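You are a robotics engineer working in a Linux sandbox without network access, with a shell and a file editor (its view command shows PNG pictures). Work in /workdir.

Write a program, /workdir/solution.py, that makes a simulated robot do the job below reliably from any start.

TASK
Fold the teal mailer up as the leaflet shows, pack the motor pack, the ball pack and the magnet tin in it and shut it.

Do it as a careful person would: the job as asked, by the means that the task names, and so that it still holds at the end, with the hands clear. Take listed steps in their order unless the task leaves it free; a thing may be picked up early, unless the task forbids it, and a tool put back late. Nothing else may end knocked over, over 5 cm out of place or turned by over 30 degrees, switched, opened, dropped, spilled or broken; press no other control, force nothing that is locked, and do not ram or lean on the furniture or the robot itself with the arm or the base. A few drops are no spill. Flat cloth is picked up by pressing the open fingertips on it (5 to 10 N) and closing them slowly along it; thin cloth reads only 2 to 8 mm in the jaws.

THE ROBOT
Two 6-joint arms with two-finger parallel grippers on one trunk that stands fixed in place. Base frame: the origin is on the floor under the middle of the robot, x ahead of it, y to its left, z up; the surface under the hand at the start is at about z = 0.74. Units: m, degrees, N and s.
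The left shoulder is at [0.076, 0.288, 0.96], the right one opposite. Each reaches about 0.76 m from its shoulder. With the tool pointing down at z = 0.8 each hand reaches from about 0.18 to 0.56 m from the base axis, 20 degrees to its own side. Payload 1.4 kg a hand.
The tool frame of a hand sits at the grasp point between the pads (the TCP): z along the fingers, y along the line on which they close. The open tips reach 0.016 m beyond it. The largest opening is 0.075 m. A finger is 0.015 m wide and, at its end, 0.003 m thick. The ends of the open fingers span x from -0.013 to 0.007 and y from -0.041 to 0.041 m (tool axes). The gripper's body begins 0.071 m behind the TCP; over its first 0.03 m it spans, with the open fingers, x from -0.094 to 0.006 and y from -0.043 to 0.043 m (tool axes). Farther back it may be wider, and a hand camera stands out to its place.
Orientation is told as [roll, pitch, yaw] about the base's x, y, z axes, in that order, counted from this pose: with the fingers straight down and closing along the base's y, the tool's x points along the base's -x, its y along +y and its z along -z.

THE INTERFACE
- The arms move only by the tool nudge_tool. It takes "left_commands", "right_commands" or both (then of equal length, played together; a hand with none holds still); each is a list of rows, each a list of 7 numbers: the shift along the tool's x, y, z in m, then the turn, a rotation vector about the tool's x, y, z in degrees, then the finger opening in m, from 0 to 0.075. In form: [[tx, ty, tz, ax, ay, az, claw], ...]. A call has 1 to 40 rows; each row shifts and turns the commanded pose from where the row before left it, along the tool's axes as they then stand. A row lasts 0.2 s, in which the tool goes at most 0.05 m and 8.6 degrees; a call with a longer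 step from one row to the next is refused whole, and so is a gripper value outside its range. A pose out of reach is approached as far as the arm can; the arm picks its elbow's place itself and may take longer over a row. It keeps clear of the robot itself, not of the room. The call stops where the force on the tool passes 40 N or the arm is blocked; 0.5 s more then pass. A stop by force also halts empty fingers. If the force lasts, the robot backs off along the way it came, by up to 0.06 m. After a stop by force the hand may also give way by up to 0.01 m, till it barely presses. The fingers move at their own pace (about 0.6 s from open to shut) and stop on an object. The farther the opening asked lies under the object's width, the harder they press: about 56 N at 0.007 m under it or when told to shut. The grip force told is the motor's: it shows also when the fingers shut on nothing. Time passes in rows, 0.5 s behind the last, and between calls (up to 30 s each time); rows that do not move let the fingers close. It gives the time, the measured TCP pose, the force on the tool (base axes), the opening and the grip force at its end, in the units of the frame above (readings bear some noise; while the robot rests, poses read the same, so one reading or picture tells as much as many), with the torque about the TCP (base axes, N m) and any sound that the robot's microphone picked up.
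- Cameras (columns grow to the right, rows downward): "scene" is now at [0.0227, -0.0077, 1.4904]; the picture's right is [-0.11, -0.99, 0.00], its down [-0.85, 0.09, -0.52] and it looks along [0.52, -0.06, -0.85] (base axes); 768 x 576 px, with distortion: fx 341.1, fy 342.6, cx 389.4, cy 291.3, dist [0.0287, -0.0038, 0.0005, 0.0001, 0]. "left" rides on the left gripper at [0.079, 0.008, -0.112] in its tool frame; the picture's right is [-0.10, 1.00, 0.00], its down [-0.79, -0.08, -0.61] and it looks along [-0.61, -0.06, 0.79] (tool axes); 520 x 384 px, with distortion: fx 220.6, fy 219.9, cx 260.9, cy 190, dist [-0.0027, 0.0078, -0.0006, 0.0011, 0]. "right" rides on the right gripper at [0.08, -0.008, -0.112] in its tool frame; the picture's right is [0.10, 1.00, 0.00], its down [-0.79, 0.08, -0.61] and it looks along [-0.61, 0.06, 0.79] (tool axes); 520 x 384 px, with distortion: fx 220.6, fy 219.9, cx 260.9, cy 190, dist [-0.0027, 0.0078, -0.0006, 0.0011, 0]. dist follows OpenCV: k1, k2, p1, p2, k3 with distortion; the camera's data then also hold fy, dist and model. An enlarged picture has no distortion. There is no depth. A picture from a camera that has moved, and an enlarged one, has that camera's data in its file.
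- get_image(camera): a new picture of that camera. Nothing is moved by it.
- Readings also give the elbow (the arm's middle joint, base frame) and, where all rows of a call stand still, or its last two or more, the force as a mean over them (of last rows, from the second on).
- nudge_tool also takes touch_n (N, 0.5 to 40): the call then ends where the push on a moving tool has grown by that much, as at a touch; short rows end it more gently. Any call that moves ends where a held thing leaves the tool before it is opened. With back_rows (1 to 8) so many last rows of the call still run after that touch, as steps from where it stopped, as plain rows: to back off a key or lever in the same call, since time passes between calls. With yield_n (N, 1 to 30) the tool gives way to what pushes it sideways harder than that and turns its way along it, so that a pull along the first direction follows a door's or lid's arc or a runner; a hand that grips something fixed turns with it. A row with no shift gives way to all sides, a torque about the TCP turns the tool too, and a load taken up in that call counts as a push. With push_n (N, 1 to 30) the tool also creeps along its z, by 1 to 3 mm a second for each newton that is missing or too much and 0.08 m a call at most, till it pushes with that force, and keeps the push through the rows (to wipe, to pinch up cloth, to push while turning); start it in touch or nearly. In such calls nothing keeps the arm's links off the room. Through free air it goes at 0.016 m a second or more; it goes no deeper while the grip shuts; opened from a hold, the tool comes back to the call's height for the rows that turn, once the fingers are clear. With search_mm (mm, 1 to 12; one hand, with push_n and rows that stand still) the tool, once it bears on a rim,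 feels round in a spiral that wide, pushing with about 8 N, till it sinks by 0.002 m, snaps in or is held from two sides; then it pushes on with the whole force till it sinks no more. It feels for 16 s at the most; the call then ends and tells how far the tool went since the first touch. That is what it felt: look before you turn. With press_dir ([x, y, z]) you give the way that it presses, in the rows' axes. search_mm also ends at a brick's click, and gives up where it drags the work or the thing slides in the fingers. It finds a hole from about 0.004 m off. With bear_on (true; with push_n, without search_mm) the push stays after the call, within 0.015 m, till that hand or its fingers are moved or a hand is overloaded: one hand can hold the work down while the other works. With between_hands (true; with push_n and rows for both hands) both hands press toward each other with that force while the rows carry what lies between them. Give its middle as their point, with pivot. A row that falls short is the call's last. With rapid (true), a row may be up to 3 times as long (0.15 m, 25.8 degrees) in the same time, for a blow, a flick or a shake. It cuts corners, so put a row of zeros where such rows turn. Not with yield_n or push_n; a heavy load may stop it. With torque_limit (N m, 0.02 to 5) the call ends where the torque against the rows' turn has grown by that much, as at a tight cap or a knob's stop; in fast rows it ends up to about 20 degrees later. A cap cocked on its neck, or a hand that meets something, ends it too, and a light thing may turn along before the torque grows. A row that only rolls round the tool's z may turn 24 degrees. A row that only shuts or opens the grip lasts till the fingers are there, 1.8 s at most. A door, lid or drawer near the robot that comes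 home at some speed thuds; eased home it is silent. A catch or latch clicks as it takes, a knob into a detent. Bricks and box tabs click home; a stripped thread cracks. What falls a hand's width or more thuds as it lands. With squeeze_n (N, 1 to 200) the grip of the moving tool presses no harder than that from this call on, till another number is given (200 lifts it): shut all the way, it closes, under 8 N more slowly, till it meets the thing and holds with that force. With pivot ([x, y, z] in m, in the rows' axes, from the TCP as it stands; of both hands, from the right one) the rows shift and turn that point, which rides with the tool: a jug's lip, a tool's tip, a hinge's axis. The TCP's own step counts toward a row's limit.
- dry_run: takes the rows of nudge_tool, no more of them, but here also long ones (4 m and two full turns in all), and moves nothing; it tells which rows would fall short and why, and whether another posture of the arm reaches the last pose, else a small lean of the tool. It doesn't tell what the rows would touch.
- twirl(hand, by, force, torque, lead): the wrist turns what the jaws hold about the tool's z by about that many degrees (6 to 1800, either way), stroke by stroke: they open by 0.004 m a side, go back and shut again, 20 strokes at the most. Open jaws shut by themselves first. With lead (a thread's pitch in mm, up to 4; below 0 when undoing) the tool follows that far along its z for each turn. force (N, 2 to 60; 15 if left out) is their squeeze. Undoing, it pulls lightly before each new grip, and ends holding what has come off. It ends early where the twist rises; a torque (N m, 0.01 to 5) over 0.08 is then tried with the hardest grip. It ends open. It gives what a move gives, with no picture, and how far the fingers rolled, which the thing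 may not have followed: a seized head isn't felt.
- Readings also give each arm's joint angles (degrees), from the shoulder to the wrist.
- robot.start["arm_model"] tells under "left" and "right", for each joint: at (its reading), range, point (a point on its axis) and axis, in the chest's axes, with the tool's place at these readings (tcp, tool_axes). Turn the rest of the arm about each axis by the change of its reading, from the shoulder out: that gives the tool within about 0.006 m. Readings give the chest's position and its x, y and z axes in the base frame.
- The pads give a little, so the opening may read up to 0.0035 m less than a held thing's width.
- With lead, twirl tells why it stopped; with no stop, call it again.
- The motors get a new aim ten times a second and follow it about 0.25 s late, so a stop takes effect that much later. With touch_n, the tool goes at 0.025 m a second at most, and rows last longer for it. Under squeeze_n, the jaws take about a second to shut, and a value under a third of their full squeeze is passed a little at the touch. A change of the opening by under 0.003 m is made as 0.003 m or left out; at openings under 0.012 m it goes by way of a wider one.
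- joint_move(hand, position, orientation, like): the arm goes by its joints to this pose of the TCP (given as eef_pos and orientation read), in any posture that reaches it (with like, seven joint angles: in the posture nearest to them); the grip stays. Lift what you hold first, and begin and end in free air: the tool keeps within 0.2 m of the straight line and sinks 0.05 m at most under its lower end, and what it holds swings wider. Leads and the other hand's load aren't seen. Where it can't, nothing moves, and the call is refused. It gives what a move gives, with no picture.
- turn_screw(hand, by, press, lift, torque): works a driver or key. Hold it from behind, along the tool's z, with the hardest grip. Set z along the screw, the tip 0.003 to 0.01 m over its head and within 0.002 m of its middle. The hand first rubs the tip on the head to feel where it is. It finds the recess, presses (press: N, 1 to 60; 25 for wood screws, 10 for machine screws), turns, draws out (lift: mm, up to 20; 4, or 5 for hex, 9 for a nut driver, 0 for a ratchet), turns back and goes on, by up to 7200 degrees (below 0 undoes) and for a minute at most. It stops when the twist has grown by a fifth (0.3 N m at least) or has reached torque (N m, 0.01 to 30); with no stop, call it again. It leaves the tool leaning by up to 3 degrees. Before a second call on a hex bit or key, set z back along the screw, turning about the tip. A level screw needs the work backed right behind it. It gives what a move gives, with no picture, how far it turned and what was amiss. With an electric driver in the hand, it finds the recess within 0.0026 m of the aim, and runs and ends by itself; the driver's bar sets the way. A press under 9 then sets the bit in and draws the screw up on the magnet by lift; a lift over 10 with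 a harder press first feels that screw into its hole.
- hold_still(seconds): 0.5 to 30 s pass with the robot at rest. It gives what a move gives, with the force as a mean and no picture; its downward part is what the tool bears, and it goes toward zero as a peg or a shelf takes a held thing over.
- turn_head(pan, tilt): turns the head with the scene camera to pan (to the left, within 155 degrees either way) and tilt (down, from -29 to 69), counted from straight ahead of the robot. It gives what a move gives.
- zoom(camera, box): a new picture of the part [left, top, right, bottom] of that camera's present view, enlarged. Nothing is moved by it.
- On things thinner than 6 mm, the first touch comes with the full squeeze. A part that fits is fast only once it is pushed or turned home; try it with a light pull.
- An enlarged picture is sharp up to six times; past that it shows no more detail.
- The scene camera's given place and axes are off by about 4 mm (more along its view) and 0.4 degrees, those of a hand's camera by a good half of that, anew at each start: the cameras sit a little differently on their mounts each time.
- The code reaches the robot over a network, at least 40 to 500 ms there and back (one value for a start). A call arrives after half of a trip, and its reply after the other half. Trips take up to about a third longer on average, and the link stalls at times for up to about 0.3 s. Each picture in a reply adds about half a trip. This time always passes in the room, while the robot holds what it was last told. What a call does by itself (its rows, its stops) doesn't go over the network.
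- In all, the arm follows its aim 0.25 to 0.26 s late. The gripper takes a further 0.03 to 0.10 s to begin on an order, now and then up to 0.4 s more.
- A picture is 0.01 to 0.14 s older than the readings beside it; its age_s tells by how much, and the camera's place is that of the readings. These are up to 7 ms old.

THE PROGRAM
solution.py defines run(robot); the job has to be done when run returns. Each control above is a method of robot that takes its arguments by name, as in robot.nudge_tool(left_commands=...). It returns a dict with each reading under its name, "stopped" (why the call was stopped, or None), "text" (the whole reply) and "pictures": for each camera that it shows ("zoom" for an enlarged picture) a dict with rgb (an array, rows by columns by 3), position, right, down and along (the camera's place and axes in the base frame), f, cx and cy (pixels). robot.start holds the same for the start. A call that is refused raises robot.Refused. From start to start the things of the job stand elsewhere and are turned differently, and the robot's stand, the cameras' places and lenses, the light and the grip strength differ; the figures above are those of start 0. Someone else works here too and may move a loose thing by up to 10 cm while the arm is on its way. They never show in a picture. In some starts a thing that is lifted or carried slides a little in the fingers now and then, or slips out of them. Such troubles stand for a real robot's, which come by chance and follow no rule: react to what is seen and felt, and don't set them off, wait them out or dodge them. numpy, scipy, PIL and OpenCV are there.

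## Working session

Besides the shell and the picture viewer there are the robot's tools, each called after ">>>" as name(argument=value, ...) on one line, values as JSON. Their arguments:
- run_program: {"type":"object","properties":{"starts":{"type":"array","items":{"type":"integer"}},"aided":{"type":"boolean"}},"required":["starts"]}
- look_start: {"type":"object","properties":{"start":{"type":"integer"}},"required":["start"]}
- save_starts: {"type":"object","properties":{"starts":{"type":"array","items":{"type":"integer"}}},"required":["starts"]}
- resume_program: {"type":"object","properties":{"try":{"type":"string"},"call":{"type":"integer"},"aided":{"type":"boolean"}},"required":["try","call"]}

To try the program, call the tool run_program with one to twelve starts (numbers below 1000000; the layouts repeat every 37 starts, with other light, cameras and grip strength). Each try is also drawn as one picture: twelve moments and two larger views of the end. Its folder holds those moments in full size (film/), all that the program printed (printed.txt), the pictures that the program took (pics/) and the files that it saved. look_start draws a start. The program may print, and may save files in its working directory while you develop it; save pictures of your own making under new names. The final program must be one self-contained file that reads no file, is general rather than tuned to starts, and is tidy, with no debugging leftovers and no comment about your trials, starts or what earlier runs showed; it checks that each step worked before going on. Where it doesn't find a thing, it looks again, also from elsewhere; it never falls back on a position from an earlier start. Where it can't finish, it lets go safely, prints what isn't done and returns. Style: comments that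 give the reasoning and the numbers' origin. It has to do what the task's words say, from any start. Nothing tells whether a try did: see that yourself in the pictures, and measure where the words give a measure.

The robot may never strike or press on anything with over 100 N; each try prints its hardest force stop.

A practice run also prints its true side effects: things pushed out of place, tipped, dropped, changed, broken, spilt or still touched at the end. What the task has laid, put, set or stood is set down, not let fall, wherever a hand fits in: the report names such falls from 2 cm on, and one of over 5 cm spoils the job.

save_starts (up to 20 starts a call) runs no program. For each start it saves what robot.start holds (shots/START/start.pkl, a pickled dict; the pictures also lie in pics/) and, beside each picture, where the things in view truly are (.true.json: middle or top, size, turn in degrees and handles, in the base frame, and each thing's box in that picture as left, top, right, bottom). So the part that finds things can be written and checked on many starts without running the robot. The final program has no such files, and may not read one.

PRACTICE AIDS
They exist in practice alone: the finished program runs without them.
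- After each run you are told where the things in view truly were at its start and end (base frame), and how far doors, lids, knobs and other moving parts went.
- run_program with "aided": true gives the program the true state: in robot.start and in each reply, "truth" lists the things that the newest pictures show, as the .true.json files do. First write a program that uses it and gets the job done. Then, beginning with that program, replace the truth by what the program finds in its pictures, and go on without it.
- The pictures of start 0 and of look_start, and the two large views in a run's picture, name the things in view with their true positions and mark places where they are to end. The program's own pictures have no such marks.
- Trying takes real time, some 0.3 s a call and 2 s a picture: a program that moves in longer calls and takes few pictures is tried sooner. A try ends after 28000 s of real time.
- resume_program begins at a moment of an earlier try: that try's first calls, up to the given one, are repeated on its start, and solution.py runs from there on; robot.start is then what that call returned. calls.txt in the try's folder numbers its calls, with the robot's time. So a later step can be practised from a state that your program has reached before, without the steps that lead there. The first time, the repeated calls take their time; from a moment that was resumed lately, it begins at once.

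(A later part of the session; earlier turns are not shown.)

```bash
cd /workdir && ls && cat mk && wc -l src/*.py dev/*.py && ls runs | tail -5 && ls runs/043_start19 runs/043_start19/film
```

```text
dev
mk
pics
runs
shots
solution.py
src
start0
#!/bin/bash
# mk EXPERIMENT [state file]
cd /workdir; { cat src/[a-y]_*.py dev/dev.py dev/prim.py; if [ -n "$2" ]; then echo "STATE='$(cat $2)'"; else echo "STATE=None"; fi; cat dev/$1.py; } > solution.py; python3 -c "import ast;ast.parse(open('/workdir/solution.py').read())"
  131 src/a_geo.py
   55 src/b_card.py
  152 src/c_see.py
  120 src/d_rig.py
   86 src/e_cal.py
   95 src/f_job.py
  100 dev/design.py
   65 dev/dev.py
   23 dev/e1.py
   26 dev/e2.py
   21 dev/e3.py
   51 dev/e4.py
   87 dev/h.py
   30 dev/kin.py
   10 dev/lib.py
   11 dev/mont.py
  187 dev/prim.py
   31 dev/vis.py
    7 dev/x1.py
   20 dev/x2.py
   23 dev/x3.py
   11 dev/x4.py
   18 dev/x5.py
   29 dev/x6.py
   15 dev/x7.py
   27 dev/x8.py
   11 dev/x9.py
 1442 total
039_start19
040_start19
041_start19
042_start19
043_start19
runs/043_start19:
calls.txt
film
film.png
pics
printed.txt
solution.py

runs/043_start19/film:
00_179s.png
01_194s.png
02_194s.png
03_208s.png
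04_219s.png
05_219s.png
06_233s.png
07_233s.png
08_246s.png
09_264s.png
10_264s.png
11_267s.png
```

```bash
cd /workdir && cat src/a_geo.py src/b_card.py src/d_rig.py
```

```text
import cv2
import numpy as np
from scipy.ndimage import map_coordinates
from scipy.spatial.transform import Rotation

EX, EY, EZ = np.eye(3)
HANDS = ('left', 'right')
DOWN = np.diag([-1., 1., -1.])   # tool axes at roll = pitch = yaw = 0
TIP = 16.                        # the fingertips end this far beyond the TCP
TABLE = 740.                     # height of the table top in the base frame


def unit(v):
    v = np.asarray(v, float)
    return v / np.linalg.norm(v)


def sind(a):
    return np.sin(np.radians(a))


def cosd(a):
    return np.cos(np.radians(a))


def turn(rotvec):
    """Rotation matrix of a rotation vector in degrees."""
    return cv2.Rodrigues(np.radians(np.asarray(rotvec, float)))[0]


def rotvec(R):
    return np.degrees(Rotation.from_matrix(R).as_rotvec())


def frame(R=np.eye(3), p=(0, 0, 0)):
    T = np.eye(4)
    T[:3, :3], T[:3, 3] = R, p
    return T


def hinge(axis, point, angle):
    R = turn(np.asarray(axis, float) * angle)
    return frame(R, point - R @ point)


def twist(x):
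    """Frame of three shifts and a rotation vector."""
    return frame(turn(x[3:]), x[:3])


def inv(T):
    return frame(T[:3, :3].T, -T[:3, :3].T @ T[:3, 3])


def place(T, points):
    return np.asarray(points, float) @ T[:3, :3].T + T[:3, 3]


def between(A, B, t):
    return frame(turn(rotvec(B[:3, :3] @ A[:3, :3].T) * t) @ A[:3, :3], A[:3, 3] + (B[:3, 3] - A[:3, 3]) * t)


def apart(A, B):
    """Distance and angle between two frames."""
    return np.linalg.norm(B[:3, 3] - A[:3, 3]), np.linalg.norm(rotvec(B[:3, :3] @ A[:3, :3].T))


class Arm:
    """Kinematics of one arm. Its frames are those of the fingertips, in mm, with z = 0 on the table."""
    JOINTS = [0, 1, 3, 4, 5, 6]   # the third of the seven joints is fixed

    def __init__(self, start, name):
        model, chest = start['arm_model'][name], np.array(start['chest position']) * 1000 - TABLE * EZ
        self.name = name
        self.at = np.array(model['at'])[self.JOINTS]
        self.limits = np.array(model['range'])[self.JOINTS]
        self.points = np.array(model['point'])[self.JOINTS] * 1000 + chest
        self.axes = np.array([unit(model['axis'][j]) for j in self.JOINTS])
        R = Rotation.from_matrix(np.array(model['tool_axes']).T).as_matrix()
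        self.tool = frame(R, np.array(model['tcp']) * 1000 + chest + TIP * R[:, 2])
        self.error = np.zeros(18)   # joint offsets, shoulder mount, camera mount

    def links(self, q, error=None):
        """Frames that carry each link from the model's posture to q; with error, as the arm truly stands."""
        T = np.eye(4)
        if error is not None:
            q = q + error[:6]
            T = frame(p=self.points[0]) @ twist(error[6:12]) @ frame(p=-self.points[0])
        out = []
        for axis, point, angle in zip(self.axes, self.points, q - self.at):
            T = T @ hinge(axis, point, angle)
            out.append(T)
        return np.array(out)

    def tip(self, q, error=None):
        return self.links(q, error)[-1] @ self.tool

    def jacobian(self, q, error=None):
        """Tip frame, and its shift (mm) and turn (degrees) per degree of each joint."""
        L = self.links(q, error)
        T = L[-1] @ self.tool
        axes = np.einsum('nij,nj->ni', L[:, :3, :3], self.axes)
        points = np.einsum('nij,nj->ni', L[:, :3, :3], self.points) + L[:, :3, 3]
        return T, np.r_[np.radians(np.cross(axes, T[:3, 3] - points)).T, axes.T]

    def solve(self, goal, q, error=None, margin=1.):
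        """Joint angles near q for a tip frame, and what is left of the way (mm; a degree counts as 3)."""
        weight = np.array([1, 1, 1, 3, 3, 3.])
        for _ in range(40):
            T, J = self.jacobian(q, error)
            miss = np.r_[goal[:3, 3] - T[:3, 3], rotvec(goal[:3, :3] @ T[:3, :3].T)] * weight
            if np.linalg.norm(miss) < .05:
                break
            J = J * weight[:, None]
            step = np.linalg.solve(J.T @ J + .02 * np.eye(6), J.T @ miss)
            q = np.clip(q + step * min(1, 20 / np.abs(step).max()), self.limits[:, 0] + margin, self.limits[:, 1] - margin)
        return q, np.linalg.norm(miss)

    def joints(self, reply):
        return np.array(reply[self.name + '_joint angles'])[self.JOINTS]

    def read(self, reply):
        """Tip frame as the motors tell it."""
        R = Rotation.from_euler('xyz', reply[self.name + '_orientation'], degrees=True).as_matrix() @ DOWN
        return frame(R, np.array(reply[self.name + '_eef_pos']) * 1000 - TABLE * EZ + TIP * R[:, 2])


def row(A, B, gap):
    """The nudge_tool row that takes the commanded tip frame from A to B."""
    D = frame(p=TIP * EZ) @ inv(A) @ B @ frame(p=-TIP * EZ)
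    return [*(D[:3, 3] / 1000).tolist(), *rotvec(D[:3, :3]).tolist(), float(np.clip(gap / 1000, 0, .075))]


# The blank, measured flat in pictures of it: mm from the middle of its bottom, X to the right, Y away from the
# robot. Each panel has its parent, the axis and a point of its crease, and its outline; a fold upward is positive.
CARD = 3.


def both_sides(half):
    return half + [(-x, y) for x, y in reversed(half) if x]


def blank_panels():
    ear = [(95, 57.4), (140.6, 57.4), (144.6, 61), (144.6, 98.6), (120.2, 113), (95, 114.4)]
    wing = [(86.4, 120), (96, 121.2), (104.8, 124.8), (113.4, 130.6), (121, 138), (131, 150.4), (140.5, 164.5),
            (140.5, 195.4), (86.4, 214.9)]
    notch = [(0, -105.8), (6.2, -107.4), (9.8, -111.4), (11.4, -116.7)]
    tuck = [(82, 222), (82, 256.5), (80.6, 264.2), (76, 271.2), (68.6, 276.3), (60, 278)]
    panels = {'bottom': (None, EX, (0, 0), both_sides([(98.3, -54), (98.3, 54)])),
              'front': ('bottom', -EX, (0, -54), both_sides(notch + [(95, -116.7), (95, -54)])),
              'back': ('bottom', EX, (0, 54), both_sides([(95, 54), (95, 117)])),
              'lid': ('back', EX, (0, 117), both_sides([(87, 117), (87, 222)])),
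              'tuck': ('lid', EX, (0, 222), both_sides(tuck))}
    for side, s in (('left', -1), ('right', 1)):
        for name, parent, x, outline in (
                ('front ear', 'front', 95, [(x, -y) for x, y in ear]), ('back ear', 'back', 95, ear),
                ('wing', 'lid', 86.4, wing),
                ('outer', 'bottom', 98.3, [(98.3, -55.3), (161.4, -55.3), (161.4, 55.3), (98.3, 55.3)]),
                ('top', side + ' outer', 161.4, [(161.4, -51.5), (168.1, -51.3), (168.1, 51.3), (161.4, 51.5)]),
                ('inner', side + ' top', 168.1, [(168.1, -51.3), (228.7, -47.8), (228.7, 47.8), (168.1, 51.3)])):
            panels[f'{side} {name}'] = (parent, -s * EY, (s * x, 0), [(s * u, v) for u, v in outline])
    return {name: (parent, axis, np.array([*point, CARD / 2]), np.array(outline, float))
            for name, (parent, axis, point, outline) in panels.items()}


PANELS = blank_panels()


def panel_frames(folds):
    """Where each panel stands in the box's frame when the creases have these angles."""
    frames = {}
    for name, (parent, axis, point, _) in PANELS.items():
        frames[name] = np.eye(4) if parent is None else frames[parent] @ hinge(axis, point, folds.get(name, 0.))
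    return frames


def stance(lean, toward, camera):
    """Tool axes in the box's frame: fingers down with the camera at one bearing, then the hand leant over toward
    another. Bearings count from the box's X: 0 is right, 90 away from the robot, 270 toward it."""
    x = np.array([cosd(camera), sind(camera), 0])
    return turn(lean * np.array([-sind(toward), cosd(toward), 0])) @ np.c_[x, np.cross(-EZ, x), -EZ]


def mirrored(T):
    """The other hand's frame for the same work on the other side of the box."""
    return np.diag([-1., 1, 1, 1]) @ T @ np.diag([1., -1, 1, 1])


class Trouble(Exception):
    """The job cannot go on."""


class Way:
    """A frame for the fingertips to reach, the opening there (mm), the force they are to exert (N), the mm per row."""

    def __init__(self, T, gap=0., force=(0, 0, 0), pace=35.):
        self.T, self.gap, self.force, self.pace = T, gap, np.array(force, float), pace

    def shifted(self, by, pace=35.):
        return Way(frame(p=by) @ self.T, self.gap, self.force, pace)

    def seen_from(self, box, mirror=False):
        T, force = (mirrored(self.T), self.force * [-1, 1, 1]) if mirror else (self.T, self.force)
        return Way(box @ T, self.gap, box[:3, :3] @ force, self.pace)


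class Rig:
    """Moves the arms in true table coordinates, and keeps track of what the robot was told."""
    STIFFNESS = np.array([4.5, 6., 4.5, .27, .27, .2])   # N m per degree between a joint's aim and its place
    FRICTION = np.array([1., 1., 1., .06, .06, .06])     # N m
    FLEX = .1                                            # mm per N that the links bend, unseen by the motors
    SEEDS = np.array([[20, 40, 80, 40, 90, 0], [20, 40, 80, 40, 90, 80], [20, 40, 80, 40, 90, -80], [0, 20, 130, -40, 70, 0.]])

    def __init__(self, robot):
        self.robot, self.reply = robot, robot.start
        self.arms = {hand: Arm(robot.start, hand) for hand in HANDS}
        self.mount = {hand: inv(self.arms[hand].read(self.reply)) @ View(robot.start['pictures'][hand]).told for hand in HANDS}
        self.sent, self.posture, self.goal = {}, {}, {}
        for hand in HANDS:
            self.adopt(hand, self.opening(hand))

    def joints(self, hand):
        """The joint angles now; the pose reading is finer than the rounded angles."""
        arm = self.arms[hand]
        return arm.solve(arm.read(self.reply), arm.joints(self.reply), margin=-2)[0]

    def where(self, hand):
        return self.arms[hand].tip(self.joints(hand), self.arms[hand].error)

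    def opening(self, hand):
        return self.reply[hand + '_opening'] * 1000

    def load(self, hand):
        return np.array(self.reply[hand + '_wrist_force'])

    def felt(self, hand):
        """The force that the fingertips exert, from how far each joint lags its aim. Across the tool it is good to
        half a newton, as the wrist has little friction; along the tool only to some newtons."""
        arm, q = self.arms[hand], self.joints(hand)
        torque = (arm.solve(self.sent[hand], q, margin=-2)[0] - q) * self.STIFFNESS
        lever = np.degrees(arm.jacobian(q)[1][:3].T) / 1000
        return np.linalg.lstsq(lever / self.FRICTION[:, None], torque / self.FRICTION, rcond=None)[0]

    def adopt(self, hand, gap):
        """After a stop the robot aims at where the hand is."""
        self.sent[hand], self.posture[hand] = self.arms[hand].read(self.reply), self.joints(hand)
        self.goal[hand] = Way(self.where(hand), gap)

    def reach(self, hand, T):
        """Joint angles that bring the fingertips to T, or None."""
        arm = self.arms[hand]
        for seed in [self.posture[hand], *self.SEEDS]:
            q, miss = arm.solve(T, seed, arm.error)
            if miss < .5:
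                return q
        return None

    def track(self, hand, ways):
        """Commanded frames and openings, row by row: the tips go straight while the wrist turns joint by joint."""
        arm, out = self.arms[hand], []
        for way in ways:
            last, q0, q1 = self.goal[hand], self.posture[hand], self.reach(hand, way.T)
            if q1 is None:
                raise Trouble(f'the {hand} hand cannot reach {way.T[:3, 3].round()}')
            p0, p1 = arm.tip(q0, arm.error)[:3, 3], way.T[:3, 3]
            count = int(max(np.linalg.norm(p1 - p0) / way.pace, np.abs(q1 - q0).max() / 8, apart(last.T, way.T)[1] / 7.5) - 1e-3) + 1
            for t in np.arange(1, count + 1) / count:
                q, force = q0 + (q1 - q0) * t, last.force + (way.force - last.force) * t
                T = frame(arm.tip(q, arm.error)[:3, :3], p0 + (p1 - p0) * t + self.FLEX * force)
                q = arm.solve(T, q, arm.error)[0]
                torque = np.degrees(arm.jacobian(q)[1][:3].T @ force) / 1000
                out.append((arm.tip(q + torque / self.STIFFNESS), way.gap))
            self.goal[hand], self.posture[hand] = way, q1
        return out

    def move(self, plans, **options):
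        """Plays lists of ways, one for each hand that is to move. False where the robot stopped on the way."""
        before = {hand: self.goal[hand].gap for hand in plans}
        tracks = {hand: self.track(hand, ways) for hand, ways in plans.items()}
        rows = {hand: [] for hand in tracks}
        for i in range(max(map(len, tracks.values()))):
            steps = {hand: (self.sent[hand], *track[min(i, len(track) - 1)]) for hand, track in tracks.items()}
            whole = np.array([row(A, B, gap) for A, B, gap in steps.values()])
            parts = int(max(np.linalg.norm(whole[:, :3], axis=1).max() / .047, np.linalg.norm(whole[:, 3:6], axis=1).max() / 8.4)) + 1
            for hand, (A, B, gap) in steps.items():
                rows[hand] += [row(between(A, B, k / parts), between(A, B, (k + 1) / parts), gap) for k in range(parts)]
                self.sent[hand] = B
        for i in range(0, len(next(iter(rows.values()))), 40):
            self.reply = self.robot.nudge_tool(**{hand + '_commands': r[i:i + 40] for hand, r in rows.items()}, **options)
            if self.reply['stopped'] or 'out of reach' in self.reply['text']:
                for hand in rows:
                    self.adopt(hand, min(before[hand], self.goal[hand].gap))
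                return False
        return True

    def jump(self, hand, T):
        """Lets the robot find its own way to T through free air; this also pins down its commanded pose anew."""
        q = self.reach(hand, T)
        told = self.arms[hand].tip(q)
        self.reply = self.robot.joint_move(
            hand=hand, position=((told[:3, 3] - TIP * told[:3, 2] + TABLE * EZ) / 1000).tolist(),
            orientation=Rotation.from_matrix(told[:3, :3] @ DOWN).as_euler('xyz', degrees=True).tolist())
        self.sent[hand], self.posture[hand], self.goal[hand] = told, q, Way(T, self.goal[hand].gap)

    def rest(self, seconds=.5):
        self.reply = self.robot.hold_still(seconds=seconds)
```

```bash
cd /workdir && cat dev/prim.py dev/dev.py dev/x9.py
```

```text
def finger_points():
    """The edges of one finger near its end, in tool axes with its inner face at y = 0."""
    depth = np.arange(0, 60.)
    thick, slope = np.interp(depth, [0, 26, 71], [1.9, 6.5, 24]), -5 - .95 * depth
    return np.concatenate([np.c_[x + 0 * depth, y + 0 * depth, -depth] for x in (6, slope) for y in (0, thick)])


FINGER = finger_points()


def behind(folds, name, R, point, sink=0., gap=0.):
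    """The frame at which the fingers just touch a panel's outer face, their tips by that point of it or lower."""
    F = panel_frames(folds)[name]
    T = frame(R, place(F, (*point, 0)) - sink * EZ)
    finger = FINGER + gap / 2 * EY
    local = place(inv(F) @ T, np.r_[finger, finger * [1, -1, 1]])
    return frame(p=-F[:3, 2] * local[in_panel(name, local), 2].max()) @ T


def pinch(point, bearing, side=1):
    """Fingers on both faces of the flat blank, pointing along that bearing."""
    z = np.array([cosd(bearing), sind(bearing), 0])
    return frame(np.c_[np.cross(-side * EZ, z), -side * EZ, z], (*point, CARD / 2))


def hold(s, hand, R, point, gap=0., force=19., high=120):
    T = at(R, point, CORNER)
    s.go(**{hand: [Way(frame(p=high * EZ) @ T, gap)] + pressing(T, 10, gap)})
    T = frame(p=-s.rig.FLEX * s.rig.felt(hand)[2] * EZ * np.sign(1)) @ s.tip(hand)
    s.go(**{hand: ramp(T, gap, -12 * EZ, -force * EZ)})
    return T


def unhold(s, hand, high=120):
    way = s.rig.goal[hand]
    T = inv(s.box) @ way.T
    T = mirrored(T) if hand == 'left' else T
    s.go(**{hand: lifting(T, -way.force[2], way.gap, high)})


def catch(s, hand, R, edge, push, angles, torque):
    """edge(a): lower rim of the cut edge at lift a; push: level direction into the card."""
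    corner = np.array([6, 1.9 * np.sign(R[:, 1] @ push), 0])
    T = at(R, edge(0), corner)
    s.go(**{hand: [Way(frame(p=z * EZ - 4 * push) @ T, pace=pace) for z, pace in ((40, 35), (5, 20), (-.5, 3))]})
    level = (place(s.tip(hand), corner)[2] - s.rig.FLEX * s.rig.felt(hand)[2]) * EZ
    print('level', level[2])
    T = frame(p=level) @ T
    s.go(**{hand: ramp(T, 0, 0 * push, 8 * push) + [Way(frame(p=z * EZ) @ T, force=8 * push) for z in np.linspace(0, .8, 6)]})
    s.say('pre', [hand])
    s.go(**{hand: [Way(at(R, edge(a) + level + .8 * EZ, corner), force=8 * (cosd(a) * push - sind(a) * EZ) + min(a / 6, 1) * torque * (sind(a) * push + cosd(a) * EZ))
                   for a in angles]})
    return corner


def lv(a, b, c):
    return stance(np.hypot(a, b), np.degrees(np.arctan2(b, a)), c)


def keyed(keys, a):
    keys = np.array(keys, float)
    return lv(*[np.interp(a, keys[:, 0], keys[:, i]) for i in (1, 2, 3)])


def swap(name):
    return name.replace('left', '#').replace('right', 'left').replace('#', 'right')


def seen_by(s, hand):
    return dict(s.folds) if hand == 'right' else {swap(k): v for k, v in s.folds.items()}


def pushing(folds, name, a, R, point, force, sink=0.):
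    folds = {**folds, name: a}
    return Way(behind(folds, name, R, point, sink), force=force * panel_frames(folds)[name][:3, 2], pace=12)


def clear_of(way, by):
    return Way(frame(p=-by * unit(way.force)) @ way.T, pace=15)


def withdrawn(way, by):
    return Way(way.T @ frame(p=-by * EZ), way.gap)


EAR_KEYS = {'front': [(0, 50, -25, 240), (90, 50, -15, 242), (148, 50, 0, 245)],
            'back': [(0, 56, 20, 300), (60, 54, 14, 290), (90, 55, -4, 270), (148, 55, -28, 258)]}


def fold_ear(s, hand, wall, top=146):
    name, folds = f'right {wall} ear', seen_by(s, hand)
    point = (133, 72 if wall == 'back' else -72)
    way = lambda a, f: pushing(folds, name, a, keyed(EAR_KEYS[wall], a), point, f)
    start = clear_of(way(folds[name], 1), 10)
    s.go(**{hand: [Way(frame(p=(50, 0, 50)) @ start.T), start]}); s.say('by', [hand])
    s.go(**{hand: [way(a, np.interp(a - folds[name], [0, 12, 146], [.5, 2.6, 2.2])) for a in np.linspace(folds[name], top, 20)]})
    s.say('ear', [hand]); s.rig.rest(9); s.peek()
    s.go(**{hand: [way(a, f) for a, f in zip(np.linspace(top, 75, 7), np.linspace(2, 0, 7))] + [Way(frame(p=(50, 0, 60)) @ way(75, 0).T)]})


def grab(s, hand, side=35):
    """Pinches the front wall."""
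    T = panel_frames(s.folds)['front'] @ pinch((45, -54 - 28), 90 + side)
    s.go(**{hand: [withdrawn(Way(T, 24), 60), Way(T, 24, pace=15), Way(T, 0)]})
    s.grip = pinch((45, -54 - 28), 90 + side)
    s.say('grab', [hand])


def carry(s, hand, target, angle, force):
    if target is not None:
        s.go(**{hand: [Way(panel_frames(s.folds)['front'] @ s.grip)]})
        start, end = table_pose(s.box), table_pose(target)
        for pose in np.linspace(start, end, 2)[1:]:
            s.box = on_table(*pose)
            s.go(**{hand: [Way(frame(p=.5 * EZ) @ panel_frames(s.folds)['front'] @ s.grip, pace=8)]})
    T = panel_frames({'front': angle})['front'] @ s.grip
    s.go(**{hand: [Way(T)] + ramp(T, 0, 0 * EZ, -force * EZ)})
    s.folds['front'] = angle
    s.say('carry', [hand])


def let_go(s, hand, angle=78):
    T = panel_frames({'front': angle})['front'] @ s.grip
    s.go(**{hand: [Way(T), Way(T, 24), withdrawn(Way(T, 24), 60)]})


EAR_KEYS = {'front': [(0, 30, -14, 215), (50, 34, -14, 220), (90, 30, -2, 225), (148, 25, 3, 228)],
            'back': [(0, 58, 10, 300), (50, 54, 12, 295), (90, 55, -4, 270), (148, 55, -28, 258)]}


SIDE_KEYS = [(0, 52, -8, 275), (45, 50, -10, 272), (90, 35, -18, 270), (130, 22, -24, 270), (180, 8, -26, 270), (215, 0, -26, 270), (270, 0, -26, 270)]


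def side_folds(a):
    """Outer wall first; then the two creases of the top share the rest."""
    outer = min(90., a - min(a, 15) * .9)
    return {'right outer': outer, 'right top': (a - outer) / 2, 'right inner': (a - outer) / 2}


def side_way(a, Y=-6):
    folds, R = side_folds(a), keyed(SIDE_KEYS, a)
    F = panel_frames(folds)['right inner']
    force = np.interp(a, [0, 25, 100, 125, 180, 230, 270], [.5, 1.8, 1.8, 4, 4, 3, 0]) * F[:3, 2]
    if a <= 180:
        T = behind(folds, 'right inner', R, (212, Y))
        gap = np.interp(a, [120, 170], [0, 62])
        return Way(T @ frame(p=gap / 2 * np.sign(R[0, 1]) * EY), gap, force, pace=10)
    tip = place(F, (212, Y, 0))
    outside = 99.8 + np.interp(a, [180, 195, 225], [10, 8, 0])
    gap = outside - tip[0]
    return Way(frame(R, ((outside + tip[0]) / 2, Y, tip[2] + 2)), gap, force * [0, 0, 1], pace=6)


def let_go(s, hand, angle=78):
    T = panel_frames({'front': angle})['front'] @ s.grip
    s.go(**{hand: [Way(T)]})
    s.go(**{hand: [Way(T, 24)]})
    s.go(**{hand: [withdrawn(Way(T, 24), 60)]})


def away(s, hand):
    s.go(**{hand: [Way(frame(stance(25, 0, 300), (270, -10, 190)))]})


def brace_way(front, back, force, up=0.):
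    frames = panel_frames({'front': front, 'back': back, 'right front ear': 90, 'right back ear': 90})
    a, b = place(frames['right front ear'], (132, -106.1, 1.5)), place(frames['right back ear'], (132, 106.1, 1.5))
    R = turn(EX * np.degrees(np.arctan2(*(b - a)[:0:-1]))) @ stance(46.5, 0, 180)
    return Way(at(R, (a + b) / 2 + up * EZ, (-24, 0, -20)), np.linalg.norm(b - a) - 10, -force * EZ, pace=5)


def brace(s, hand):
    f, b = s.folds['front'], s.folds['back']
    s.go(**{hand: [Way(brace_way(f, b, 0, 60).T, 64), brace_way(f, b, 0, 8).shifted(0 * EZ, 20), brace_way(f, b, 0), brace_way(f, b, 3)]}); s.say('on', [hand]); s.peek(half=170)
    s.go(**{hand: [brace_way(f + (93 - f) * t, b + (93 - b) * t, 4 + 3 * t) for t in np.linspace(0, 1, 9)]}); s.say('in', [hand]); s.peek(half=170)
    s.go(**{hand: [brace_way(93, 93, F) for F in (9, 11, 13)]}); s.say('firm', [hand]); s.peek(half=170, adopt=True)


def prefold(s, hand):
    other = 'left' if hand == 'right' else 'right'
    W, R = panel_frames({'front': 90})['front'] @ s.grip, keyed(SIDE_KEYS, 0)
    s.go(**{other: [Way(W), Way(hinge(EY, np.array([229., 0, 0]), 4.8) @ W, pace=5)], hand: [Way(frame(R, (250, -6, 90)))]})
    s.go(**{hand: [Way(frame(R, (245, -6, 8))), Way(frame(R, (213, -6, 4)), pace=12)]})
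    s.go(**{other: [Way(W, pace=5)] + ramp(W, 0, 0 * EZ, -12 * EZ)})
    s.go(**{hand: [side_way(a) for a in np.r_[np.arange(22, 91, 8.5), np.arange(100, 181, 10), np.arange(187, 230, 7)]]})


# ---------------------------------------------------------------- development harness
import pickle,zlib,base64,traceback,time
np.set_printoptions(precision=1,suppress=True,linewidth=220)
SHORT={'front':'F','back':'B','lid':'LID','tuck':'TK'}
for _s in ('left','right'):
    for _n,_k in (('front ear','FE'),('back ear','BE'),('wing','W'),('outer','O'),('top','T'),('inner','I')): SHORT[f'{_s} {_n}']=_s[0].upper()+_k
def _nm(n): return n[12:].replace('wall top','top').replace(' wall','').replace('lid wing','wing').replace(' flap','')
class Spy:
    def __init__(s,robot): s._r=robot; s.start=robot.start; s.n=0; s.ang={}; s.tb=None; s.items={}; s.fresh=set(); s.eat(robot.start)
    def eat(s,r):
        for t in r.get('truth',[]):
            if t['name']=='teal mailer': s.tb=(np.array(t['centre'])*1000,t['yaw']+90,t['tilt']); s.fresh.add('box')
            elif 'now' in t: s.ang[_nm(t['name'])]=t['now']; s.fresh.add(_nm(t['name']))
            elif 'centre' in t: s.items[t['name']]=t
    def __getattr__(s,k):
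        f=getattr(s._r,k)
        if not callable(f): return f
        def g(*a,**kw):
            s.n+=1; r=f(*a,**kw)
            if k in('zoom','get_image'): s.eat(r)
            extra=[l for l in r['text'].split('\n') if not l.startswith(('time_s','left_','right_','chest','head')) and l.strip() and 'joints allow' not in l and not l.startswith('stops so far')]
            if k not in('zoom','get_image') and extra: print('   !!',s.n,' '.join(extra)[:200])
            return r
        return g
class Dev(Job):
    def say(s,tag,hands=HANDS):
        t='%-9s #%d'%(tag,s.rig.robot.n)
        for h in hands:
            T=s.tip(h); G=inv(s.box)@s.rig.goal[h].T; F=-s.box[:3,:3].T@s.rig.load(h); f=s.box[:3,:3].T@s.rig.felt(h)
            if h=='left': G=mirrored(G); F=F*[-1,1,1]; f=f*[-1,1,1]
            t+=' | %s %s e%s F%s f%s'%(h[0],T[:3,3],T[:3,3]-G[:3,3],F.round().astype(int),f)
            if s.rig.goal[h].gap>0 or s.rig.opening(h)>1: t+=' g%.1f'%s.rig.opening(h)
        print(t)
    def truebox(s):
        c,yaw,tilt=s.rig.robot.tb; return s.warp@on_table(c[0],c[1],yaw)
    def anchor(s):
        c,yaw,tilt=s.rig.robot.tb; s.warp=s.box@inv(on_table(c[0],c[1],yaw))
    def peek(s,tag='',ctr=(0,30,40),half=240,adopt=False,cam=None):
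        spy=s.rig.robot; spy.fresh=set()
        v=s.eyes.whole(cam) if cam else s.eyes.close_up(place(s.box,np.array(ctr)+half*np.array([[-1,0,0],[1,0,0]])))
        d=table_pose(inv(s.box)@s.truebox()@on_table(0,0,180).T[:4,:4]*1) if 0 else None
        D=inv(s.box)@s.truebox()
        print('  ~%s'%tag,('box d=%s tilt %s'%(np.r_[D[:2,3],np.degrees(np.arctan2(D[1,0],D[0,0]))],spy.tb[2]) if 'box' in spy.fresh else ''),' '.join('%s %.0f'%(SHORT[n],spy.ang[n]) for n in SHORT if n in spy.fresh and abs(spy.ang[n])>=.5))
        s.folds.update(spy.ang)
        if adopt: s.box=s.truebox()
        return v
    def save(s,name):
        spy=s.rig.robot; st=dict(rig={k:v for k,v in s.rig.__dict__.items() if k not in('robot','reply')},reply={k:v for k,v in s.rig.reply.items() if k!='pictures'},
            job={k:v for k,v in s.__dict__.items() if k not in('rig','eyes')},scene={**s.eyes.scene.lens,'rgb':None},err=s.eyes.scene_error,spy=(spy.n,spy.ang,spy.tb,spy.items))
        st['rig']['arms']={h:a.__dict__ for h,a in s.rig.arms.items()}; st['rig']['goal']={h:g.__dict__ for h,g in s.rig.goal.items()}
        open(name+'.state','wb').write(base64.b64encode(zlib.compress(pickle.dumps(st)))); print('SAVED',name,'at call',spy.n)
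    @classmethod
    def load(c,spy,blob):
        st=pickle.loads(zlib.decompress(base64.b64decode(blob))); s=c.__new__(c); s.__dict__.update(st['job'])
        def mk(k,d): o=k.__new__(k); o.__dict__.update(d); return o
        s.rig=mk(Rig,st['rig']); s.rig.robot=spy; s.rig.reply=st['reply']
        s.rig.arms={h:mk(Arm,d) for h,d in s.rig.arms.items()}; s.rig.goal={h:mk(Way,d) for h,d in s.rig.goal.items()}
        s.eyes=mk(Eyes,dict(rig=s.rig,robot=spy,scene=View({**st['scene'],'rgb':np.zeros((576,768,3),np.uint8)}),scene_error=st['err'],sightings=[],blanks=[]))
        spy.n,spy.ang,spy.tb,spy.items=st['spy']; return s
def run(robot):
    spy=Spy(robot)
    try: main(Dev.load(spy,STATE) if STATE else Dev(spy))
    except Exception: print(traceback.format_exc()[-900:])
def main(s):
    grab(s,'right'); carry(s,'right',on_table(385,0,0),90,12); s.peek(adopt=True)
    for wall in ('front','back'): fold_ear(s,'left',wall)
    let_go(s,'right'); away(s,'right'); away(s,'left'); s.peek(adopt=True)
    grab(s,'left'); carry(s,'left',None,90,12); s.peek(adopt=True)
    for wall in ('front','back'): fold_ear(s,'right',wall)
    s.peek(adopt=True); s.save('ears')
    prefold(s,'right'); s.rig.rest(10); s.peek()
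    s.go(right=[Way(side_way(a).T,side_way(a).gap) for a in (215,200,185,170)]+[side_way(170).shifted(40*EZ+20*EX)]); away(s,'right'); let_go(s,'left'); away(s,'left'); s.peek(adopt=True)
    s.save('pre')
    brace(s,'left'); s.save('braced')
```

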